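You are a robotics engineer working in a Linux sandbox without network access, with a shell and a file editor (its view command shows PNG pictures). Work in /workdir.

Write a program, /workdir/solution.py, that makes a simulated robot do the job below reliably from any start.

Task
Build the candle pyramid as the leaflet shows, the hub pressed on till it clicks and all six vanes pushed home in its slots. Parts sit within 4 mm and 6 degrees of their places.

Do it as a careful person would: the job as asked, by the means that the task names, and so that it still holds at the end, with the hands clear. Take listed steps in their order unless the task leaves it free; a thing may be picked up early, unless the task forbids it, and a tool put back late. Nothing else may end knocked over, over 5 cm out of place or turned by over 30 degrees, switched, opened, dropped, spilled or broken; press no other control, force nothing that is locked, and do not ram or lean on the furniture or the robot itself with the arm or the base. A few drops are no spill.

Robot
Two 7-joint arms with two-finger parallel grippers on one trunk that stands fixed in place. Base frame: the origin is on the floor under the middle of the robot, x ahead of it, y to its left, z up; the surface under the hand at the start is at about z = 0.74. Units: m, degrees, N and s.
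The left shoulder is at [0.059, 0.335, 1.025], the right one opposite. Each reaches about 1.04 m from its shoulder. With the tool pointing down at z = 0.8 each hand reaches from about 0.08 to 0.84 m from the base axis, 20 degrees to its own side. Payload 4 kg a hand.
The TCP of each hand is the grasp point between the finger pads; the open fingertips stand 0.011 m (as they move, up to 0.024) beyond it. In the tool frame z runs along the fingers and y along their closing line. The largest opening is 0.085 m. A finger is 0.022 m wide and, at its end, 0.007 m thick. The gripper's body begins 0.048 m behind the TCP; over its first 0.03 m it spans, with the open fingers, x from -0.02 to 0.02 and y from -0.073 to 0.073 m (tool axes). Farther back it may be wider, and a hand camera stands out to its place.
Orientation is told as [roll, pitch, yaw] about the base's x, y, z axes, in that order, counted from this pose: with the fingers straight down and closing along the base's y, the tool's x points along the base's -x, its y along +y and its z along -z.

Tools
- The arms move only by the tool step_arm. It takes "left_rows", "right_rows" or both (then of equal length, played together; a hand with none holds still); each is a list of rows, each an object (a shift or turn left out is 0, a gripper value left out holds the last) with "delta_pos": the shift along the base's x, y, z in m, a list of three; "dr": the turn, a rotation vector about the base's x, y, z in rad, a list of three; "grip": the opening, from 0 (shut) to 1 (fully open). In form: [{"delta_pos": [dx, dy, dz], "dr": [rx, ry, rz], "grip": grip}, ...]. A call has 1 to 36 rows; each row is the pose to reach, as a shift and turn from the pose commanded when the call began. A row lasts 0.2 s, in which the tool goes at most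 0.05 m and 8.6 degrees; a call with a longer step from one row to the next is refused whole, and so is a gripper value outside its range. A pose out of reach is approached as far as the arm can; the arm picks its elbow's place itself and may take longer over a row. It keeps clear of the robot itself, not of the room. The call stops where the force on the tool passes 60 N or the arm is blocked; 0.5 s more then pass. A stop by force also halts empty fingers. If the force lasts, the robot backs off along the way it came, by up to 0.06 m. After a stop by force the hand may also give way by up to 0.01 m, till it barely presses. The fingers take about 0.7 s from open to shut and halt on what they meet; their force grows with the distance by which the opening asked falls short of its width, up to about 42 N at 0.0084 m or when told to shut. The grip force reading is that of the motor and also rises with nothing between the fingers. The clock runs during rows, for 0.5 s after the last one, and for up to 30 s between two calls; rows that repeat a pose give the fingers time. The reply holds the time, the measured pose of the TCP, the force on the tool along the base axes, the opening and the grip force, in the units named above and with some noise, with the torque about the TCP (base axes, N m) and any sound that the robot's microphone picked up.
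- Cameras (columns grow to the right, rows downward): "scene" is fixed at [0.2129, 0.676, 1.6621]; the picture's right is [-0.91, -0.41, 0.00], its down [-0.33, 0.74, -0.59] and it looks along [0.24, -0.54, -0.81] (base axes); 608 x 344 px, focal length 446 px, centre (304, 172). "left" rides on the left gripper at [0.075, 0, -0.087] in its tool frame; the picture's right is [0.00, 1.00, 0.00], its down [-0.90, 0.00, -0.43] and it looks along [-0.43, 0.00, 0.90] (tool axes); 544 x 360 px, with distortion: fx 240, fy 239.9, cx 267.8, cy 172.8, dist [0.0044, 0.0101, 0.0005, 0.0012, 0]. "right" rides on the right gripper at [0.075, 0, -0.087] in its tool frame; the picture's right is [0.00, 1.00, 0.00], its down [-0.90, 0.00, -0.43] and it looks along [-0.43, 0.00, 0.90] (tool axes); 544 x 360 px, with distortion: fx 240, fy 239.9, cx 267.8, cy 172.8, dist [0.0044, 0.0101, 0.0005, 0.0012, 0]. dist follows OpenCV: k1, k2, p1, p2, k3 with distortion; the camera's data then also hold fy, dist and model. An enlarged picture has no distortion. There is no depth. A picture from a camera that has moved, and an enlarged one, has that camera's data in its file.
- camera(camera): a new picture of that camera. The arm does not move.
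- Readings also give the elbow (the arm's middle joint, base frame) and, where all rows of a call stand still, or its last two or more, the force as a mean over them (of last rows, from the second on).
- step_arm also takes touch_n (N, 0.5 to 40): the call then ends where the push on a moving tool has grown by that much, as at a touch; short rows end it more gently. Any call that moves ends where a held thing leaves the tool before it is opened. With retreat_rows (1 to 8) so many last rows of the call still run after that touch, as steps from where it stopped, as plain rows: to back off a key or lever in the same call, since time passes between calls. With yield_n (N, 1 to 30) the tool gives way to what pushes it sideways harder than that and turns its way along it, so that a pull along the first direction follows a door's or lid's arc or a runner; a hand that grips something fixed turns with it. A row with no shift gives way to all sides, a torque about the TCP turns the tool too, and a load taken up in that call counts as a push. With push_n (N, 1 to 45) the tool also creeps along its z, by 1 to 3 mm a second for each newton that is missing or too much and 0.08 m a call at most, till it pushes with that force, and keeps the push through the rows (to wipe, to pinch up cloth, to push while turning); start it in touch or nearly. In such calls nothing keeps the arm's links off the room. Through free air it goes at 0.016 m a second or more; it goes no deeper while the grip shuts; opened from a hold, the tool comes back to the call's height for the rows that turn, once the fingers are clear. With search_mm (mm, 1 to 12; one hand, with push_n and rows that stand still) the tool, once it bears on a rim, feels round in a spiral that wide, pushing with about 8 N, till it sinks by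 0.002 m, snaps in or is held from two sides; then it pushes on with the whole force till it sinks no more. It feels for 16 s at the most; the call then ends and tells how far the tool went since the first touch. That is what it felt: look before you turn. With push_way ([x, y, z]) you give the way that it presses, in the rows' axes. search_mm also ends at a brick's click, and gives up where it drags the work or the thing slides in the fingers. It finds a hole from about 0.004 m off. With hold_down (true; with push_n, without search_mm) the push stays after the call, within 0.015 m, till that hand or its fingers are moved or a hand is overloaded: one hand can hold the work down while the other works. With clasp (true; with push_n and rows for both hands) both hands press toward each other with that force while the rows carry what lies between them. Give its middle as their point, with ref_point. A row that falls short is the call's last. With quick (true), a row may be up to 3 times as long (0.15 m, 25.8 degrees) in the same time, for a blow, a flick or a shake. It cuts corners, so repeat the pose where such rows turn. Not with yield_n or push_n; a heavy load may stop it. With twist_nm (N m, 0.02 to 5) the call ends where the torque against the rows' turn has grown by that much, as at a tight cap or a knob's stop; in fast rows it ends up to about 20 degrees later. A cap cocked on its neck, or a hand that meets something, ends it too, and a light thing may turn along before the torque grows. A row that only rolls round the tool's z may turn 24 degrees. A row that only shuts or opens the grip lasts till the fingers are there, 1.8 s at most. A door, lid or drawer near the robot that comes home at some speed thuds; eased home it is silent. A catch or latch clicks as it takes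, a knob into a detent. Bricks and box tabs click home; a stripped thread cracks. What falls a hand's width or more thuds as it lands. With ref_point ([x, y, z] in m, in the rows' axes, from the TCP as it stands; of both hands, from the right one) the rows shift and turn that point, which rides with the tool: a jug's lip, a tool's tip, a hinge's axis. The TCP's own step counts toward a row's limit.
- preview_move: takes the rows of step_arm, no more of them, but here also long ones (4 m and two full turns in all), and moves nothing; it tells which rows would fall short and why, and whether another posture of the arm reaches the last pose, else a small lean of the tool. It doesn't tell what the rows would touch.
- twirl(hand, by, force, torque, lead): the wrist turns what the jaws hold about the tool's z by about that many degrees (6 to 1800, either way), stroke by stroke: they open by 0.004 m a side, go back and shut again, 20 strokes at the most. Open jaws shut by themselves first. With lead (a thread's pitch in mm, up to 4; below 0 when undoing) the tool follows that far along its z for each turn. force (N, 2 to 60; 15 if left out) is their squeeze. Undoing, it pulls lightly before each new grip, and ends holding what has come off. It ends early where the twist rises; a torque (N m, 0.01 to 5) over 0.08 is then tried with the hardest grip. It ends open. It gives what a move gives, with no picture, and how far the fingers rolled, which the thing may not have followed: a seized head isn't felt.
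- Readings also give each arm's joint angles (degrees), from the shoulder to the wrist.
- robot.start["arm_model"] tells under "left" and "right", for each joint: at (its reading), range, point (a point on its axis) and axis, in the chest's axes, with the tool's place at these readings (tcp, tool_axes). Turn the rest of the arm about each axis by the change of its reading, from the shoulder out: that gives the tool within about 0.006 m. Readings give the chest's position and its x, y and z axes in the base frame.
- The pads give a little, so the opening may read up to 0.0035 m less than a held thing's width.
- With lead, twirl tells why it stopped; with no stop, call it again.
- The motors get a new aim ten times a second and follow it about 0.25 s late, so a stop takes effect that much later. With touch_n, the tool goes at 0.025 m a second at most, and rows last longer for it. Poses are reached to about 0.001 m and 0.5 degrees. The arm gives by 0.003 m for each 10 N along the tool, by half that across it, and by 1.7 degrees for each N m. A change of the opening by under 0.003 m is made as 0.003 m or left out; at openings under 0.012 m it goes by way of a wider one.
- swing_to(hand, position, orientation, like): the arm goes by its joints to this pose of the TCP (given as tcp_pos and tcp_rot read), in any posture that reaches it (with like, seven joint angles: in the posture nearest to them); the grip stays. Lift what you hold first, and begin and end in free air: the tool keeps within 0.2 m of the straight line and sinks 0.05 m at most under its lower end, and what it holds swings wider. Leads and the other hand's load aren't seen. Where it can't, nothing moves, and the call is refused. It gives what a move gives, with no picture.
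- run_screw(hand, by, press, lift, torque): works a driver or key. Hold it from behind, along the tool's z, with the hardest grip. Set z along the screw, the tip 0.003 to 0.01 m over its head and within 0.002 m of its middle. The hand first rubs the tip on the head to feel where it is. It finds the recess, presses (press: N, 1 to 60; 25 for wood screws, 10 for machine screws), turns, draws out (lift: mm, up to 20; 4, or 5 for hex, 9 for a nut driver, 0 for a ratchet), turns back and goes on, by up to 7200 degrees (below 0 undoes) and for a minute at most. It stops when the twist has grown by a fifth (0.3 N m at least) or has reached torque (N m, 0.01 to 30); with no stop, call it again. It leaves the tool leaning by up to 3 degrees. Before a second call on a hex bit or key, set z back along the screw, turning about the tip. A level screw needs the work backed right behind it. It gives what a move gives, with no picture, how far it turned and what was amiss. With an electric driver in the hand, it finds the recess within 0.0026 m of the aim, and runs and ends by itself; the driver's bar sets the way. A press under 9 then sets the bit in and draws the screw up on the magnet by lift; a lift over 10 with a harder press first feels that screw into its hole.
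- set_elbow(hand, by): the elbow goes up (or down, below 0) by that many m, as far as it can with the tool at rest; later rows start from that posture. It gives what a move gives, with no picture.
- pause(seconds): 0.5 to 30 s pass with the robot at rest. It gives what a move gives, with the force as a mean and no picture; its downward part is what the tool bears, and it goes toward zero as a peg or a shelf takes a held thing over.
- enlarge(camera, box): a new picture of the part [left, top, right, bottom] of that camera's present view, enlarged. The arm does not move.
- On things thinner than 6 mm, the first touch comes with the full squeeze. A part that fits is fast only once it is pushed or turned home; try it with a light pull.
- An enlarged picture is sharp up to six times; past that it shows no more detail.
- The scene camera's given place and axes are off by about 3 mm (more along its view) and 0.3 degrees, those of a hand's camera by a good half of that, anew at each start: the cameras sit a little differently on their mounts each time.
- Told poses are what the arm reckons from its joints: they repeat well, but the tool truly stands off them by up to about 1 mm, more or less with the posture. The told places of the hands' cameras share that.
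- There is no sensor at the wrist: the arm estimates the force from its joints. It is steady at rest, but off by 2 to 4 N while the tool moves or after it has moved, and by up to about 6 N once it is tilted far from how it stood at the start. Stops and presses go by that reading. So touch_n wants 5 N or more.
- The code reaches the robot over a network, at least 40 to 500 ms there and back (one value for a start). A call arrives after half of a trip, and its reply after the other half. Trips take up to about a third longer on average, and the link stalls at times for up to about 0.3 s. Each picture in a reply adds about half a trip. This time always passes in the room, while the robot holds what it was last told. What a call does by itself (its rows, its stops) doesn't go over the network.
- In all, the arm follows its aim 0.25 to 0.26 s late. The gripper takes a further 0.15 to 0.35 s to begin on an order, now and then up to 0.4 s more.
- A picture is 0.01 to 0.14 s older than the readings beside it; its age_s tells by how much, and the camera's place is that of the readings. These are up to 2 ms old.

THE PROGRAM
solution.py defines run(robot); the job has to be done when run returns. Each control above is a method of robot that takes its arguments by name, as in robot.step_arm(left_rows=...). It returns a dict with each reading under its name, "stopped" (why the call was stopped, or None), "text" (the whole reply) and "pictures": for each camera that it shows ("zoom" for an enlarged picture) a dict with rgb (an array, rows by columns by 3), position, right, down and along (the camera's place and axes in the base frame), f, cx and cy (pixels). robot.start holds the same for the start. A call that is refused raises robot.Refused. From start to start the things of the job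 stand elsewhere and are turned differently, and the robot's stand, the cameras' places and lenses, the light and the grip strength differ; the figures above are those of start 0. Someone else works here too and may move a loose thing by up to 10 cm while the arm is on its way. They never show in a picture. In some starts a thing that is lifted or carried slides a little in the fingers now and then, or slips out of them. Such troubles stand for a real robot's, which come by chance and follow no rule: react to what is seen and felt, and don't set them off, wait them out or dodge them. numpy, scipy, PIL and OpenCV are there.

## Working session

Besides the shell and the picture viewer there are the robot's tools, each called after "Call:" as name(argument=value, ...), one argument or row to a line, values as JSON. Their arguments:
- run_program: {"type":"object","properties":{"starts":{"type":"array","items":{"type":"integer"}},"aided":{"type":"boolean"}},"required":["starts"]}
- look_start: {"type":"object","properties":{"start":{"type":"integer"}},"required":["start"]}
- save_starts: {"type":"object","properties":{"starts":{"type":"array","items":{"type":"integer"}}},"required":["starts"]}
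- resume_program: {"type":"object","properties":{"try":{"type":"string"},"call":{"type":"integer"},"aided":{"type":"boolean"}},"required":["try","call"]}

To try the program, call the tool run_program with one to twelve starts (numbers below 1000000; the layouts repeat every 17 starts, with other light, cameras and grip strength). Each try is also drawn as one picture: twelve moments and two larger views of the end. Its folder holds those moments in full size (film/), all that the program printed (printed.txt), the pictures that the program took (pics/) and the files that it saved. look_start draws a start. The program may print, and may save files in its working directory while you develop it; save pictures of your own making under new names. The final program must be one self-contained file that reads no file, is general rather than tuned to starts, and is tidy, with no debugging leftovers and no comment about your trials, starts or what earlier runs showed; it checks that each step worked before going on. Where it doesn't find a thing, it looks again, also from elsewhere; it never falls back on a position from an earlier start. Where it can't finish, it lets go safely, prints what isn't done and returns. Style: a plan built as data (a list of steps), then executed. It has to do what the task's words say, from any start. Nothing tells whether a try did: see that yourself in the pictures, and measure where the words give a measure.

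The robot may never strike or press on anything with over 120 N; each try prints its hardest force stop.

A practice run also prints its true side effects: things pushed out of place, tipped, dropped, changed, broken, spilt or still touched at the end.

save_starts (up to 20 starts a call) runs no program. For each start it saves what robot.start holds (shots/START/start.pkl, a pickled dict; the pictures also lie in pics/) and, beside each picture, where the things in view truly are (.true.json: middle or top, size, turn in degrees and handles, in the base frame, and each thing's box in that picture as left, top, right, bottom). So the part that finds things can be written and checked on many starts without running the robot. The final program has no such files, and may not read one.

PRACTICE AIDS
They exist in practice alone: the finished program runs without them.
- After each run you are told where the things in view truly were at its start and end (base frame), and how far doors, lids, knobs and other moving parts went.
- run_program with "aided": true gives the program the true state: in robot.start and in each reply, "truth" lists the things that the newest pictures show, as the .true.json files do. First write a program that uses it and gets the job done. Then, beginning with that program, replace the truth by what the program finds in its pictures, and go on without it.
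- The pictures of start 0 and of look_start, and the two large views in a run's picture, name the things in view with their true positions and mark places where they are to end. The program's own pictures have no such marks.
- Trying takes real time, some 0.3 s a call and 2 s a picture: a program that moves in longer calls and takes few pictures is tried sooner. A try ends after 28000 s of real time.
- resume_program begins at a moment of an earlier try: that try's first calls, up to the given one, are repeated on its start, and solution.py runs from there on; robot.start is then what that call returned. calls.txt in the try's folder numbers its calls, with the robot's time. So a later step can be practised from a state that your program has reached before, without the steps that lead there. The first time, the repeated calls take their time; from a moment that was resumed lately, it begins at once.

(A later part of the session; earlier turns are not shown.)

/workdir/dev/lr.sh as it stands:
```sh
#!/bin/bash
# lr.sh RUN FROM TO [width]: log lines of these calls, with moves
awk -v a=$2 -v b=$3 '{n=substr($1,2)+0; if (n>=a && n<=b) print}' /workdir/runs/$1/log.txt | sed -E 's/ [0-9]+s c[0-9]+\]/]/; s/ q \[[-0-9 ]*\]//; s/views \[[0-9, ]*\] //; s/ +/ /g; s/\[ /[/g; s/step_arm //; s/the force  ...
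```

View /workdir/pics/m.png

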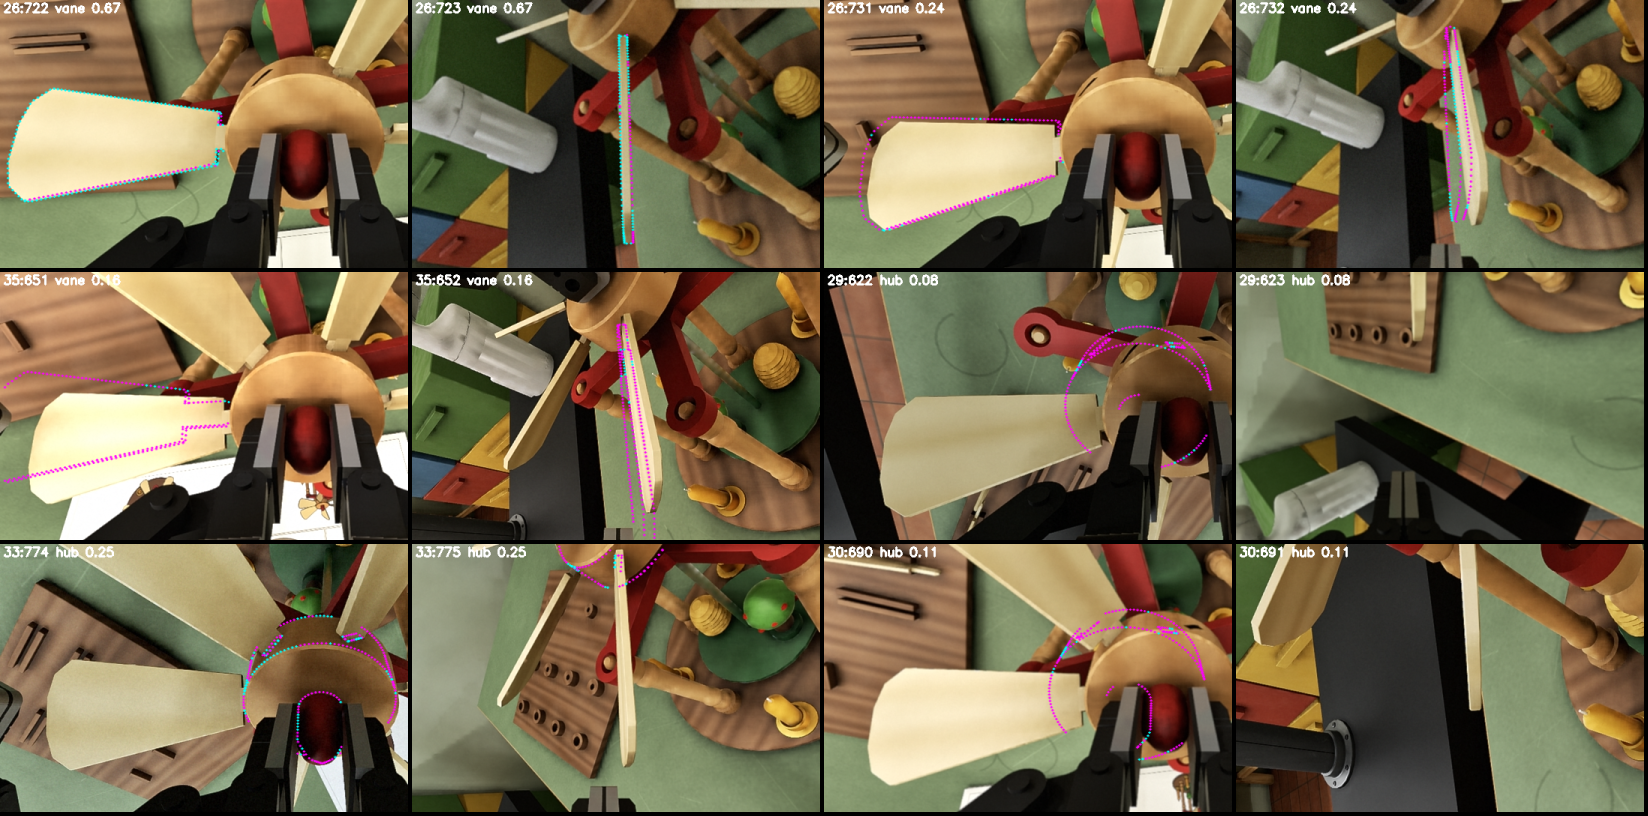

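```bash
cd /workdir; dev/lr.sh 024_start29 603 623 100 | grep -v "fit vane" | grep -v "\] press" | sed 's/ w 0.*//'; dev/lr.sh 024_start30 678 691 100 | grep -v "fit vane" | grep -v "\] press"| sed 's/ w 0.*//' | tail -14; grep -m1 -A0 "\[617 " runs/024_start29/log.txt | grep -o "q \[.*"; grep "\[617 " runs/024_start29/log.txt | grep right | grep -o "q \[.*"
```

```text
[603] . right 3 [0.3833 0.0024 0.9772] [-44.4 4.3 -176.3] F [0.4 0.6 -1.5]
[604] . right 6 {'touch_n': 5} [0.394 0.0045 0.9795] [-44.9 4.4 -176.6] F [-1.7 2.6 0.6]
[605] . left 2 [0.5211 0.0381 0.9987] [1.0 -0.7 -82.3] F [3.6 -1.2 -5.1]
[605] . right 2 [0.3939 0.0055 0.9781] [-44.9 4.2 -176.4] F [-5.3 2.3 1.8]
[606] . left 2 [0.5213 0.0385 0.9987] [1.0 -0.7 -82.1] F [6.3 -0.9 -5.3]
[606] . right 2 [0.3943 0.0057 0.9781] [-44.6 4.0 -176.5] F [-10.0 0.4 2.4]
[607] . left 2 [0.5222 0.0382 0.9987] [1.4 -0.4 -82.3] F [9.2 -0.6 -6.7]
[607] . right 2 [0.396 0.0058 0.9766] [-44.4 4.1 -176.5] F [-10.9 -0.4 1.1]
[608] . left 2 [0.5216 0.0377 0.9996] [1.1 -0.3 -81.8] F [11.6 1.4 -6.2]
[608] . right 2 [0.3979 0.0051 0.9773] [-44.5 4.4 -176.5] F [-12.2 -0.2 1.3]
[609] . left 2 [0.522 0.0381 0.9998] [0.9 -0.7 -82.3] F [13.6 1.6 -6.1]
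[609] . right 2 [0.3982 0.005 0.9777] [-44.5 4.2 -176.4] F [-14.5 -0.8 1.1]
[610] . left 2 [0.5219 0.0389 1.0009] [1.3 -0.8 -82.4] F [17.5 2.4 -5.7]
[610] . right 2 [0.3985 0.0061 0.9781] [-44.5 4.0 -176.5] F [-18.4 -2.9 2.1]
[611] . left 2 [0.522 0.0388 1.0017] [1.1 -0.5 -81.9] F [20.2 4.2 -5.1]
[611] . right 2 [0.3984 0.0063 0.9789] [-44.6 4.2 -176.7] F [-21.0 -5.3 2.2]
[612] . left 2 [0.5222 0.0379 1.0028] [1.1 -0.4 -82.2] F [22.5 5.1 -3.4]
[612] . right 2 [0.3985 0.0059 0.9802] [-44.6 4.0 -176.5] F [-24.1 -5.3 1.3]
[613] . left 2 [0.5218 0.0379 1.0035] [1.1 -0.8 -81.7] F [26.2 4.9 -3.5]
[613] . right 2 [0.3984 0.005 0.9808] [-44.6 4.4 -176.4] F [-28.4 -5.3 1.4]
[614] . left 2 [0.522 0.038 1.0044] [1.0 -0.6 -82.1] F [28.1 5.1 -2.2]
[614] . right 2 [0.3986 0.0051 0.9817] [-44.6 4.2 -176.2] F [-31.4 -5.1 0.7]
[615] . left 2 [0.521 0.0381 1.0061] [1.0 -0.7 -82.1] F [29.3 5.4 -0.5]
[615] . right 2 [0.3974 0.0061 0.9835] [-44.5 3.9 -176.6] F [-31.8 -6.6 -1.8]
[616] . left 2 [0.5207 0.0368 1.0063] [0.9 -0.7 -82.1] F [29.4 5.3 -0.2]
[616] . right 2 [0.3968 0.0059 0.9847] [-44.9 4.2 -176.3] F [-33.5 -5.2 -2.3]
[617] . left 2 [0.52 0.0367 1.0056] [0.9 -0.3 -82.3] F [29.9 4.7 0.2]
[617] . right 2 [0.3966 0.0043 0.9849] [-44.5 3.6 -176.0] F [-31.7 -5.1 -1.1]
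[618] . left 2 [0.5199 0.0367 1.0053] [0.9 -0.3 -82.3] F [29.9 4.8 0.0]
[618] . right 2 [0.3963 0.0042 0.9847] [-44.7 4.2 -176.5] F [-32.2 -5.6 -1.0]
[619] . left 2 [0.5202 0.0367 1.0046] [1.3 -0.2 -82.5] F [0.8 -1.2 -1.9]
[619] . right 2 [0.3965 0.0048 0.9846] [-44.6 3.9 -176.1] F [-0.2 0.3 -2.0]
[620] . left 5 [0.5374 0.0454 1.0099] [3.3 -0.3 -81.5] F [-1.2 -2.1 -1.5]
[620] . right 5 [0.3645 0.0088 0.9799] [-44.8 0.4 -172.9] F [1.2 0.1 -0.6]
[620] eased [2.9 -2.5 -1.2] [-1.2 -2.1 -1.5] [17.3 8.1 13.1]
[621] . right 2 [0.3505 0.0072 0.98] [-44.7 0.4 -172.9] F [-0.8 0.7 -1.0]
[623] fit hub q 0.08 n 214 moved [0.74 1.59 -0.48] [-0.08 -0.11 0.66] -> [522.11 37.32 951.02] tilt 
[623] TROUBLE the hub is not where it was | in gauge_hub < sight_hub < standing_out < push_home < sl
[684] . left 2 [0.4198 -0.0464 0.9967] [0.6 0.2 -7.9] F [1.1 23.9 5.0]
[684] . right 2 [0.4128 -0.181 0.975] [-48.5 17.9 -117.6] F [-1.8 -31.0 10.7]
[685] . left 2 [0.4198 -0.0465 0.9967] [0.6 0.1 -7.8] F [0.7 23.7 4.8]
[685] . right 2 [0.413 -0.1809 0.975] [-48.3 18.0 -117.3] F [-2.0 -31.1 9.7]
[686] . left 2 [0.4201 -0.0468 0.9968] [0.6 0.1 -7.8] F [1.2 23.2 4.8]
[686] . right 2 [0.4132 -0.1809 0.9749] [-48.7 18.0 -117.3] F [-2.6 -32.0 11.5]
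[687] . left 2 [0.4197 -0.0472 0.9967] [0.5 0.1 -7.8] F [0.6 0.9 1.3]
[687] . right 2 [0.4131 -0.1812 0.9748] [-48.4 18.0 -117.5] F [-0.5 -0.1 -0.8]
[688] . left 5 [0.4242 -0.0361 0.997] [1.1 0.3 -7.4] F [0.4 -2.6 1.6]
[688] . right 5 [0.4114 -0.2128 0.9688] [-46.8 14.3 -115.2] F [-1.6 0.3 0.6]
[688] eased [-0.6 1.3 2.5] [0.4 -2.6 1.6] [4. 10.4 -0.4]
[689] . right 2 [0.4093 -0.2265 0.9687] [-46.8 14.3 -115.2] F [-1.8 0.7 0.1]
[691] fit hub q 0.11 n 223 moved [1.96 -3.55 0.5 ] [0.26 0.53 -1.2 ] -> [421.78 -48.1 948.03] tilt 0
[691] TROUBLE the hub is not where it was | in gauge_hub < sight_hub < standing_out < push_home < sl
q [  42   34   18   68  -10   79 -123] 
q [-12  24 -41 115 -46  36  17] 
```

```bash
cd /workdir; wc -l src/*.py; cat /tmp/fake2.txt | cut -c1-200 | tail -40
```

```text
   294 src/s1_geometry.py
   124 src/s2_shapes.py
   224 src/s3_fit.py
   208 src/s4_search.py
   249 src/s5_arms.py
   276 src/s6_cell.py
   275 src/s7_plan.py
   511 src/s8_job.py
  2161 total
    6x skep: (fake) cannot follow right in slide < park < recover < _logged_recover < wo
    6x skep: the right hand finds no way out: park < recover < _logged_recover < work < 
    3x skep: (fake) cannot follow right in slide < park < recover < _logged_recover < fi
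    3x skep: the right hand finds no way out: park < recover < _logged_recover < finish 
59 ok sim 854s cpu 61s grasps 20
Given up: the left hand finds no way out.
60 FAIL sim 837s cpu 94s grasps 21
    1x skep: the skep has to be grasped anew: hand_over < carry_out < work < trial < wor
    1x post: the right hand finds no way out: park < fetch < carry_out < work < trial < 
    2x post: the right hand finds no way out: park < recover < _logged_recover < work < 
    1x vane: the left hand finds no free way: travel < grasp < _logged_grasp < _grasp2 <
    1x vane: the left hand finds no way out: park < slot_in < carry_out < work < trial <
    4x vane: the left hand finds no way out: park < recover < _logged_recover < work < t
    3x vane: there is no free way for the vane: go_to_seat < set_down < recover < _logge
    1x vane: (fake) cannot follow left in slide < park < recover < _logged_recover < wor
61 ok sim 799s cpu 46s grasps 19
62 ok sim 828s cpu 46s grasps 20
63 ok sim 811s cpu 57s grasps 19
Given up: the left hand finds no way out.
64 ok sim 860s cpu 41s grasps 19
65 FAIL sim 172s cpu 16s grasps 3
    1x post: the left hand finds no way out: park < fetch < carry_out < work < trial < w
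    6x post: the left hand finds no way out: park < recover < _logged_recover < work < t
    1x post: (fake) hands -28 mm in slide < park < recover < _logged_recover < work < tr
    1x post: (fake) hands -57 mm in slide < park < recover < _logged_recover < work < tr
    1x post: (fake) hands -70 mm in slide < park < recover < _logged_recover < finish < 
    3x post: the left hand finds no way out: park < recover < _logged_recover < finish <
    1x post: (fake) hands -69 mm in slide < park < recover < _logged_recover < finish < 
    1x post: (fake) cannot follow left in slide < park < recover < _logged_recover < fin
Given up: the left hand finds no way out.
66 ok sim 817s cpu 42s grasps 19
67 FAIL sim 98s cpu 7s grasps 2
    1x skep: the left hand finds no way out: park < look_round < true_up < carry_out < w
    6x skep: (fake) cannot follow left in slide < park < recover < _logged_recover < wor
    6x skep: the left hand finds no way out: park < recover < _logged_recover < work < t
    3x skep: (fake) cannot follow left in slide < park < recover < _logged_recover < fin
    3x skep: the left hand finds no way out: park < recover < _logged_recover < finish <
68 ok sim 807s cpu 32s grasps 19
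69 ok sim 834s cpu 69s grasps 19
70 ok sim 849s cpu 57s grasps 20
```

```bash
cd /workdir; cat src/s8_job.py
```

```text
# ---------------------------------------------------------------- building

PATIENCE = 7
# How far to the side of a slot's measured middle the tang is tried, one after the other.
PROBES = np.array([0, 1.2, -1.2, 0, 2.2, -2.2]) * MM


class Handler(Planner):
    """Picks parts up, carries them and lets them go."""

    def holder(self):
        return next((arm for arm in self.arms if arm.held), None)

    @staticmethod
    def grasp_of(arm):
        return Grasp(inverse(arm.grip), arm.width)

    def onward(self, arm, step):
        """The way by which the arm can build in the part that it holds, if there is one."""
        return self.way_to_seat(arm, step, self.grasp_of(arm), *self.choices(step, arm.held), arm.pose, arm.joints)

    def fetch(self, step):
        """Picks up a part for the step, a stray one first, and returns the arm that holds it."""
        parts = [thing for thing in self.things if thing.kind == step.kind and not thing.built]
        for part in parts:
            if not part.sure:
                self.inspect(part)
        parts = [part for part in parts if not part.host] or parts
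        for planner in (self.direct_plans, self.relay_plans, self.shift_plans):
            plans = [plan for arm in self.arms for plan in itertools.islice(planner(arm, step, parts), 2)]
            if plans:
                _, arm, part, grasp = min(plans, key=lambda plan: plan[0])
                self.park(self.other(arm))
                self.grasp(arm, part, grasp)
                self.slide(arm, moved(arm.pose, UP * LIFT), stride=0.008)
                self.check_hold(arm)
                return arm
        parts[0].sure = False
        raise Trouble(f"no grasp of the {step.kind} is free")

    def grasp(self, arm, part, grasp):
        self.set_fingers(arm, grasp.width + grasp.room)
        self.travel(arm, backed(part.pose @ grasp.pose, APPROACH))
        loose = freedom([2.5, 2.5, 1], [2, 2, 2], shift(*part.middle()))
        part.sure = self.measure(part, [self.look(arm, part.corners())], loose, 0.007)
        if not part.sure:
            (part.host or part).sure = False
            raise Trouble(f"the {part.kind} is not where it was")
        tool = part.pose @ grasp.pose
        self.slide(arm, backed(tool, 0.6 * APPROACH))
        if self.slide(arm, tool, touch_n=10) and length(arm.pose[:3, 3] - tool[:3, 3]) > 0.003:
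            part.sure = False
            self.slide(arm, backed(tool, APPROACH))
            raise Trouble(f"something is in the way of the fingers at the {part.kind}")
        self.set_fingers(arm, 0)
        arm.held, arm.grip, arm.width, part.host = part, inverse(grasp.pose), grasp.width, None
        self.check_hold(arm)

    @staticmethod
    def holds(arm):
        return max(arm.width - 0.009, 0.0012) < arm.opening < arm.width + 0.006

    def check_hold(self, arm):
        if not self.holds(arm):
            raise Trouble(f"the {arm.held.kind} is not in the fingers")

    def let_go(self, arm):
        """Opens the fingers a little and draws them back."""
        arm.held = None
        self.set_fingers(arm, arm.opening + ROOM_TO_LET_GO)
        self.slide(arm, backed(arm.pose, APPROACH))

    def find_in_hand(self, arm, views):
        """Measures how the held part sits in the fingers, in which it may have slid or swung."""
        part, pads = arm.held, backed(arm.pose, -0.012)
        slips = [moved(pads @ turn("y", swing) @ inverse(pads) @ part.pose, -UP * slip * MM)
                 for swing, slip in itertools.product(sorted(range(-45, 46, 9), key=abs), (0, 9, 18))]
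        if not self.measure(part, views, freedom([2.5, 0.5, 2.5], [1.5, 4, 2], pads), 0.007, slips):
            raise Trouble(f"the {part.kind} is not seen in the fingers")

    def hand_over(self, giver, step):
        """Passes the held part to the other hand and returns that arm, or else lays it down for a new grasp."""
        part, taker = giver.held, self.other(giver)
        self.park(taker)
        self.find_in_hand(giver, [self.look(giver, part.corners())])
        meeting = self.meeting(giver, step, part, self.grasp_of(giver), giver.pose, giver.joints)
        if not meeting:
            self.set_down(giver)
            raise Trouble(f"the {part.kind} has to be grasped anew")
        self.play(giver, meeting[1])
        self.check_hold(giver)
        self.find_in_hand(giver, [self.look(giver, part.corners())])
        self.grasp(taker, part, meeting[0])
        self.let_go(giver)
        self.park(giver)
        return taker

    def go_to_seat(self, arm, step, seats, things):
        """Carries the held part in front of the best of the seats, and returns that."""
        way = self.way_to_seat(arm, step, self.grasp_of(arm), seats, things, arm.pose, arm.joints, ahead=False)
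        if not way:
            raise Trouble(f"there is no free way for the {step.kind}")
        self.play(arm, way[1])
        self.check_hold(arm)
        return way[0]

    def bring(self, arm, step, seats, things, sight):
        """Goes in front of a seat and sights it, anew if the part turns out to have slid, and returns the seat."""
        for _ in range(4):
            seat, grip = self.go_to_seat(arm, step, seats, things), arm.grip
            sight(seat)
            by, rotation = between(grip, arm.grip)
            if length(by) < 0.006 and length(rotation) < 0.07:
                return seat
        raise Trouble(f"the {step.kind} keeps sliding in the fingers")

    def set_down(self, arm):
        """Lays the held part on a free place of the table."""
        part = arm.held
        place = self.go_to_seat(arm, Step(part.kind, None, [], 0.01, 0), self.spare_places(part), self.without(part))
        self.slide(arm, place @ inverse(arm.grip), stride=0.005, touch_n=6)
        part.sure = False
        self.let_go(arm)


class Stacker(Handler):
    """Builds in the parts that go in from above."""

    @staticmethod
    def play_of(host):
        if host.kind == "base":
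            return freedom([2, 2, 0.5], [0.1, 0.1, 1], host.pose)
        return freedom([1, 1, 0.5], [2, 2, 5], host.pose)

    def true_up(self, turntable):
        """Measures how the turntable is turned and how it leans."""
        views, start = self.look_round(turntable, 0.005), aligned(turntable.pose, UP)
        match = fit_turned("turntable", start, views, lambda pose: self.play_of(turntable), self.without(turntable), 0.006)
        if match.quality < SEEN:
            self.first("base").sure = False
            raise Trouble("the turntable is not where it was")
        self.relocate(turntable, match.pose)
        cross = self.first("cross")
        if cross.built:
            self.measure(cross, views, freedom([1, 1, 1], [0.5, 0.5, 1], cross.pose))

    def sight(self, arm, host, seat, twice):
        """Measures the held part and what takes it in one picture, and in one of the other hand's where that helps."""
        part, base = arm.held, self.first("base")
        around = carry(host.pose @ seat, [(x, y, 0.01) for x, y in ring(0.04 if part.shape.reach < 0.05 else 0.08, 8)])
        views = [self.look(arm, np.r_[part.corners(), around])]
        if twice or abs(unit(views[0].camera[:3, 3] - part.middle()) @ part.pose[:3, 2]) > 0.9:
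            views = self.peer(self.other(arm), part, 0.04, views)
            self.park(self.other(arm))
        self.find_in_hand(arm, views)
        if part.kind == "hub":
            cross = self.first("cross")
            match = fit(cross.shape, cross.pose, views, freedom([2, 2, 0.5], [0.3, 0.3, 1], cross.pose), self.without(cross))
            base.sure = match.quality >= SEEN
            self.relocate(base, moved(base.pose, base.sure * (match.pose - cross.pose)[:3, 3]))
        else:
            base.sure = self.measure(host, views, self.play_of(host))
        if not base.sure:
            raise Trouble(f"the {host.kind} is not where it was")

    def thread(self, arm, tool):
        """Slips the cross over the tip of the shaft and leads it down to the posts."""
        turntable, cross = self.first("turntable"), arm.held
        self.measure(turntable, [self.look(arm, turntable.corners())], self.play_of(turntable))
        tip = carry(turntable.pose, UP * SHAFT_TOP * MM)
        over = moved(tool, tip - carry(tool @ arm.grip, cross.shape.middle) + UP * CROSS_TOP * MM / 2)
        self.slide(arm, moved(over, UP * 0.004))
        return not (self.slide(arm, moved(over, -UP * 0.008), stride=0.003, touch_n=6)
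                    or self.slide(arm, moved(tool, UP * 0.016), stride=0.005, touch_n=8))

    def lower(self, arm, step, seat, feel):
        """Lowers the held part into its seat, feeling round for it if asked, and tells whether it got there."""
        tool = self.seat_pose(step, seat) @ inverse(arm.grip)
        if step.kind != "cross":
            self.steer(arm, moved(tool, UP * (step.depth + 0.004)))
        elif not self.thread(arm, tool):
            return False
        self.heard = ""
        self.slide(arm, moved(tool, UP * (-0.006 if step.force else 0.0005)), stride=0.003, touch_n=8)
        self.check_hold(arm)
        note("touch", step.kind, (arm.pose[:3, 3] - tool[:3, 3]) / MM)
        if feel and (arm.pose - tool)[2, 3] > 0.006:
            self.step({arm: [arm.pose] * 8}, push_n=10, push_way=[0, 0, -1], search_mm=3)
        if (arm.pose - tool)[2, 3] > 0.006:
            return False
        place = arm.pose
        for force in (20, 28, 36, 45, 45) if step.kind == "hub" else [step.force] * (step.force > 0):
            if "snap" not in self.heard:
                self.step({arm: [moved(place, UP * (arm.pose - place)[2, 3])] * 8}, push_n=force, push_way=[0, 0, -1])
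                note("pushed", step.kind, force, (arm.pose[:3, 3] - tool[:3, 3]) / MM, self.heard)
        self.slide(arm, moved(place, UP * (arm.pose - place)[2, 3]))
        if step.kind == "hub" and "snap" not in self.heard:
            self.flaws.append("the hub's click")
        return step.kind == "hub" or (arm.pose - tool)[2, 3] < 0.0035

    def build_in(self, arm, step):
        """Sets the held part into a seat from above, lets go, and checks that it sits there."""
        part, host = arm.held, self.first(step.host)
        for attempt in range(4):
            seat = self.bring(arm, step, *self.choices(step, part), lambda seat: self.sight(arm, host, seat, attempt % 2))
            if self.lower(arm, step, seat, feel=attempt > 0):
                views = [self.look(arm, part.corners())]
                if not step.force:
                    self.measure(part, views, freedom([1.5] * 3, [1.5, 6, 1.5], backed(arm.pose, -0.012)), 0.007)
                if step.force or length((part.pose - host.pose @ seat)[:3, 3]) < 0.0035:
                    break
            self.slide(arm, moved(arm.pose, UP * (step.depth + HOVER - (part.pose - host.pose @ seat)[2, 3])), stride=0.008)
        else:
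            raise Trouble(f"the {step.kind} does not go into its seat")
        self.let_go(arm)
        views.append(self.look(arm, part.corners()))
        part.pose = host.pose @ seat
        loose = freedom([0.7, 0.7, 2], [1.5, 1.5, 2], part.pose)
        part.sure = self.measure(part, views[1:], loose) or self.measure(part, self.look_round(part, 0.01), loose)
        note("left at", show(inverse(host.pose @ seat) @ part.pose))
        if not part.sure:
            raise Trouble(f"the {step.kind} does not sit in its seat")
        part.host, part.built = host, True


class Builder(Stacker):
    """Fits the vanes, works through the plan, and sets right what goes wrong."""

    def __init__(self, robot):
        super().__init__(robot)
        self.anchor, self.flaws = None, []

    def gauge_hub(self, views, loose):
        hub = self.first("hub")
        match = fit(hub.shape, hub.pose, views, loose, self.without(hub), 0.007)
        if match.quality < SEEN:
            self.first("base").sure = False
            raise Trouble("the hub is not where it was")
        self.turn_rotor_to(match.pose)

    def gauge_rotor(self, arm):
        """Measures the hub with the vanes that it has, however it has turned."""
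        hub, *vanes = self.rotor()
        self.relocate(hub, upright(*self.first("cross").pose[:2, 3], hub.pose[2, 3], heading(hub.pose[:3, 0])))
        blades = [solid for vane in vanes for solid in vane_solids(inverse(hub.pose) @ vane.pose)]
        shape = Shape(hub.shape.solids + blades, hub.shape.marks) if vanes else TURNS["hub"][0]
        views = [self.look(arm, carry(hub.pose, [(x, y, 0.013) for x, y in ring(0.12 if vanes else 0.04, 12)]))]
        self.gauge_hub(views, freedom([2, 2, 0.5], [0.5, 0.5, 1], hub.pose))
        loose, best = freedom([0.5] * 3, [0.5, 0.5, 2.5], hub.pose), None
        for yaw in sorted(np.arange(-180, 180, 6) if vanes else np.arange(-30, 30, 6), key=abs):
            match = fit(shape, hub.pose @ turn("z", yaw), views, loose, self.without(hub, *vanes), 0.007 if vanes else 0.003)
            best = match if not best or match.quality > best.quality + 0.02 else best
            if vanes and best.quality > 0.55:
                break
        self.turn_rotor_to(best.pose)

    def turn_rotor_to(self, pose):
        """Moves the hub in the model, and turns the turntable along."""
        hub, turntable = self.first("hub"), self.first("turntable")
        self.relocate(turntable, turntable.pose @ turn("z", heading(pose[:3, 0]) - heading(hub.pose[:3, 0])))
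        self.relocate(hub, pose)

    def take_knob(self, arm, hold):
        """Brings the open fingers round the hub's knob."""
        hub = self.first("hub")
        offset = hold[:3, 3] - hub.pose[:3, 3]
        self.set_fingers(arm, KNOB + ROOM_TO_GRASP)
        self.travel(arm, backed(hold, 0.06))
        self.gauge_rotor(arm)
        hold = moved(hold, hub.pose[:3, 3] + offset - hold[:3, 3])
        self.slide(arm, backed(hold, 0.03))
        if self.slide(arm, hold, touch_n=8) and (arm.pose - hold)[2, 3] > 0.003:
            raise Trouble("something is in the way of the fingers at the hub")

    def turn_rotor(self, arm, degrees):
        """Turns the hub by its knob, stroke by stroke, and leaves the open fingers as they stood."""
        hub, rest, strokes = self.first("hub"), arm.pose, int(np.ceil(abs(degrees) / 65)) * (abs(degrees) > 3)
        axis = shift(*hub.pose[:3, 3])

        def arc(first, last):
            yaws = np.linspace(first, last, int(abs(last - first) / 6.5) + 2)[1:]
            return [axis @ turn("z", yaw) @ inverse(axis) @ rest for yaw in yaws]

        yaw, stroke = 0, degrees / max(strokes, 1)
        first = -stroke if arm.follow(arm.joints, arc(0, -stroke)) else 0
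        for _ in range(strokes):
            self.step({arm: arc(yaw, first)})
            self.set_fingers(arm, KNOB - 0.003)
            self.step({arm: arc(first, first + stroke)})
            self.turn_rotor_to(hub.pose @ turn("z", stroke))
            self.set_fingers(arm, KNOB + ROOM_TO_LET_GO)
            yaw = first + stroke
        self.step({arm: arc(yaw, 0)})

    def sight_hub(self, vane):
        """Measures the hub in a picture of each hand, and returns these."""
        hub = self.first("hub")
        views = [self.look(arm, np.r_[hub.corners(), vane.corners()]) for arm in self.arms]
        self.gauge_hub(views, freedom([2, 2, 1], [1, 1, 3], hub.pose))
        return views

    def standing_out(self, vane, seat):
        """Measures how far a vane that is at its slot, or in it, is from home."""
        views, home = self.sight_hub(vane), self.first("hub").pose @ seat
        match = max((fit(vane.shape, pose, views, freedom([2.5, 1, 1], [2, 3, 3], pose @ shift(0.01)), self.without(vane), 0.01)
                     for pose in (home @ shift(out * MM) for out in (0, 6, 12, 18))), key=lambda match: match.quality)
        if match.quality < SEEN:
            raise Trouble("the vane is not at its slot")
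        self.relocate(vane, match.pose)
        note("vane rel", (inverse(home) @ vane.pose)[:3, 3] / MM, np.degrees(between(np.eye(4), inverse(home) @ vane.pose)[1]), "%.2f" % match.quality)
        return (inverse(home) @ vane.pose)[0, 3]

    def press(self, arm, goal, way, limit):
        """Drives a hand toward the goal till it pushes that hard, while the other one keeps the hub in its place.

        Both arms give under the push, so they are steered against that, and are then let back together.
        The pushing hand yields to a hard force from the side.
        """
        holder, calm = self.other(arm), arm.force
        rest, given = holder.pose, {hand: np.zeros(6) for hand in self.arms}
        for _ in range(24):
            target, strayed = moved(goal, (holder.pose - rest)[:3, 3]), (holder.pose - self.anchor)[:3, 3] * [1, 1, 0]
            left, push = (target - arm.pose)[:3, 3] @ way, (calm - arm.force) @ way
            note("press", "%.1f mm %.1f N" % (left / MM, push), "side %.1f" % length(np.cross(calm - arm.force, way)), "hub", (holder.pose - self.anchor)[:3, 3] / MM)
            if left < 0.001 or push > limit:
                break
            side = arm.force - calm + push * way
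            aims = {arm: moved(target, unit(side) * 0.0005 * max(length(side) - 4, 0) - way * max(left - 0.003, 0)),
                    holder: moved(rest, (holder.pose - rest)[:3, 3] - strayed) if length(strayed) > 0.0007 else holder.pose}
            if self.step({hand: [aim] * 2 for hand, aim in aims.items()})["stopped"]:
                break
            for hand, aim in aims.items():
                given[hand] += np.concatenate(between(hand.pose, aim))
        if push > 4:
            shares = np.linspace(0.2, 1, 5)
            self.step({hand: [moved(hand.pose, *np.split(-given[hand] * share, 2)) for share in shares] for hand in self.arms})
        note("eased", arm.force - calm, holder.force, (holder.pose - self.anchor)[:3, 3] / MM)

    def find_slot(self, arm, step, seat):
        """Feels for the slot with the held vane under a light push, and returns how far from home it is then."""
        vane, out = arm.held, self.way_out(step, seat)
        try:
            for aside in PROBES:
                front = seat @ shift(step.depth + 0.0025, 0, aside)
                for _ in range(3):
                    if length((vane.pose - self.seat_pose(step, front))[:3, 3]) > 0.0008:
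                        self.steer(arm, self.seat_pose(step, front) @ inverse(arm.grip))
                        self.find_in_hand(arm, self.sight_hub(vane))
                note("TRY", aside / MM, (inverse(self.seat_pose(step, seat)) @ vane.pose)[:3, 3] / MM)
                self.press(arm, self.seat_pose(step, front) @ shift(-0.011) @ inverse(arm.grip), -out, 10)
                self.check_hold(arm)
                left = self.standing_out(vane, seat)
                if left < step.depth - 0.0035:
                    return left
            raise Trouble("the vane does not go into its slot")
        except Trouble:
            self.slide(arm, moved(arm.pose, out * 0.025))
            raise

    def push_home(self, arm, step, seat, left):
        """Pushes the vane on as far as the grip bears, and then by its end with the shut fingertips."""
        vane, out, tool = arm.held, self.way_out(step, seat), inverse(arm.grip)
        pusher = moved(tool, np.array([VANE_LENGTH * MM, 0, 0]) - carry(tool, np.array([9.5, 0, 22.5]) * MM))
        self.press(arm, moved(arm.pose, -out * (left + 0.004)), -out, 29)
        arm.held = None
        self.set_fingers(arm, arm.width + ROOM_TO_LET_GO)
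        self.slide(arm, moved(arm.pose, out * 0.065))
        try:
            for force in (step.force, step.force + 6, step.force + 6, None):
                left = self.standing_out(vane, seat)
                if left < (0.0006 if force == step.force else 0.0012) or not force:
                    break
                self.set_fingers(arm, 0)
                self.slide(arm, vane.pose @ shift(0.008) @ pusher)
                self.slide(arm, vane.pose @ shift(-0.004) @ pusher, stride=0.003, touch_n=5)
                self.press(arm, vane.pose @ shift(-left - 0.008) @ pusher, -vane.pose[:3, 0], force)
                self.slide(arm, moved(arm.pose, out * 0.014))
        except Trouble:
            self.things.remove(vane)
            raise
        vane.pose, vane.host, vane.built = self.seat_pose(step, seat), self.first("hub"), True
        self.flaws += ["a vane's last millimetres"] * int(left > 0.002)

    def slot_in(self, arm, step):
        """One hand turns a free slot toward the other and holds the hub, while that one pushes its vane home."""
        hub, vane, holder, way = self.first("hub"), arm.held, self.other(arm), self.onward(arm, step)
        if not way:
            raise Trouble("there is no free way for the vane")
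        if arm.sign * arm.pose[1, 3] < 0:
            self.park(arm)
        station = heading(self.way_out(step, way[0]))
        self.take_knob(holder, self.counter_hold(arm, step, way[0])[1])
        turns = [(wrapped(station - heading(self.way_out(step, seat))), seat) for seat in self.free_seats(step)]
        degrees, slot = min(turns, key=lambda option: abs(option[0]))
        self.turn_rotor(holder, degrees)
        self.set_fingers(holder, 0)
        self.anchor = holder.pose
        try:
            self.gauge_hub([self.look(holder, hub.corners())], freedom([1.5, 1.5, 0.5], [0.5, 0.5, 3], hub.pose))
            seat = self.bring(arm, step, [slot @ own for own in SYMMETRIES["vane"]], self.without(vane),
                              lambda seat: self.find_in_hand(arm, self.sight_hub(vane)))
            self.push_home(arm, step, seat, self.find_slot(arm, step, seat))
        finally:
            self.let_go(holder)

    def line_up(self):
        """Turns the finished rotor till the figures stand in line with two posts, as the leaflet shows them."""
        holds = {arm: self.on_knob(arm, range(0, 360, 30)) for arm in self.arms}
        arm = min(holds, key=lambda arm: holds[arm][0])
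        self.park(self.other(arm))
        self.take_knob(arm, holds[arm][1])
        self.turn_rotor(arm, wrapped(heading(self.first("base").pose[:3, 0]) - heading(self.first("turntable").pose[:3, 0]), 90))
        self.let_go(arm)
        self.gauge_rotor(arm)

    def look_over(self):
        """Checks from all round that the parts still sit where they were built in."""
        whole, views = Thing("base", self.first("base").pose, Shape([Lathe("wood", [(0, 110), (230, 120)])])), []
        for arm in self.arms:
            self.park(self.other(arm))
            views = self.peer(arm, whole, 0, self.peer(arm, whole, 0, views))
        self.measure(self.first("turntable"), views, self.play_of(self.first("turntable")))
        for part in [thing for thing in self.things if thing.kind in ("tree", "skep", "candle", "vane") and views]:
            match = fit(part.shape, part.pose, views, freedom([2] * 3, [2] * 3, part.pose), self.without(part))
            note("audit", part.kind, "%.2f" % match.quality, match.count)
            if match.quality < 0.2 and match.count > 60:
                self.things.remove(part)
                raise Trouble(f"a {part.kind} has left its seat")

    # ---- the whole job

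    def to_do(self):
        """The steps of the plan that are not done."""
        built = collections.Counter(thing.kind for thing in self.things if thing.built)
        return [step for k, step in enumerate(PLAN) if [other.kind for other in PLAN[:k]].count(step.kind) >= built[step.kind]]

    def take_stock(self):
        """Looks for the base or a tray that may have been moved, and for the parts that have gone astray."""
        missing = collections.Counter(step.kind for step in PLAN) - collections.Counter(thing.kind for thing in self.things)
        doubtful = [thing for thing in self.things if thing.kind in FURNITURE and not thing.sure]
        views = self.overview() if missing or doubtful else []
        for thing in doubtful:
            self.locate(thing, views)
        for kind in missing.elements():
            self.spot(kind, views)

    def recover(self, let_down):
        """Strikes a lost part from the model, takes both hands out of the way, and lays a held part down if told to."""
        for arm in self.arms:
            if arm.held:
                self.set_fingers(arm, 0)
                if not self.holds(arm) or self.other(arm).held:
                    part, arm.held = arm.held, None
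                    if self.other(arm).held is not part:
                        self.things.remove(part)
        for arm in sorted(self.arms, key=lambda arm: bool(arm.held)):
            if arm.held and let_down:
                self.set_down(arm)
            elif not arm.held and arm.opening < WIDEST - 0.02:
                self.set_fingers(arm, arm.opening + ROOM_TO_LET_GO)
            self.park(arm)

    def carry_out(self, step):
        self.take_stock()
        if step.host == "turntable":
            self.true_up(self.first("turntable"))
        arm = self.holder() or self.fetch(step)
        if not self.onward(arm, step):
            arm = self.hand_over(arm, step)
        (self.slot_in if step.host == "hub" else self.build_in)(arm, step)

    def work(self):
        """Works through the plan till it is done, or till one step has failed too often."""
        failures, trouble = collections.Counter(), None
        while failures[len(self.to_do())] < PATIENCE:
            stage = len(self.to_do())
            self.failures = failures[stage]
            try:
                if trouble:
                    self.recover(let_down=self.failures % 4 == 0)
                trouble = None
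                if not self.surveyed:
                    self.survey()
                elif stage:
                    self.carry_out(self.to_do()[0])
                else:
                    self.take_stock()
                    self.line_up()
                    self.look_over()
                    return
            except Trouble as latest:
                trouble = latest
                failures[stage] += 1
        print(f"Given up: {trouble}.")

    def finish(self):
        """Leaves the hands empty and clear."""
        for _ in range(3):
            with contextlib.suppress(Trouble):
                return self.recover(let_down=True)


def run(robot):
    builder = Builder(robot)
    builder.work()
    builder.finish()
    left = collections.Counter(step.kind for step in builder.to_do())
    if left or builder.flaws:
        print("Not done:", ", ".join([f"{count} x {kind}" for kind, count in left.items()] + builder.flaws))
```

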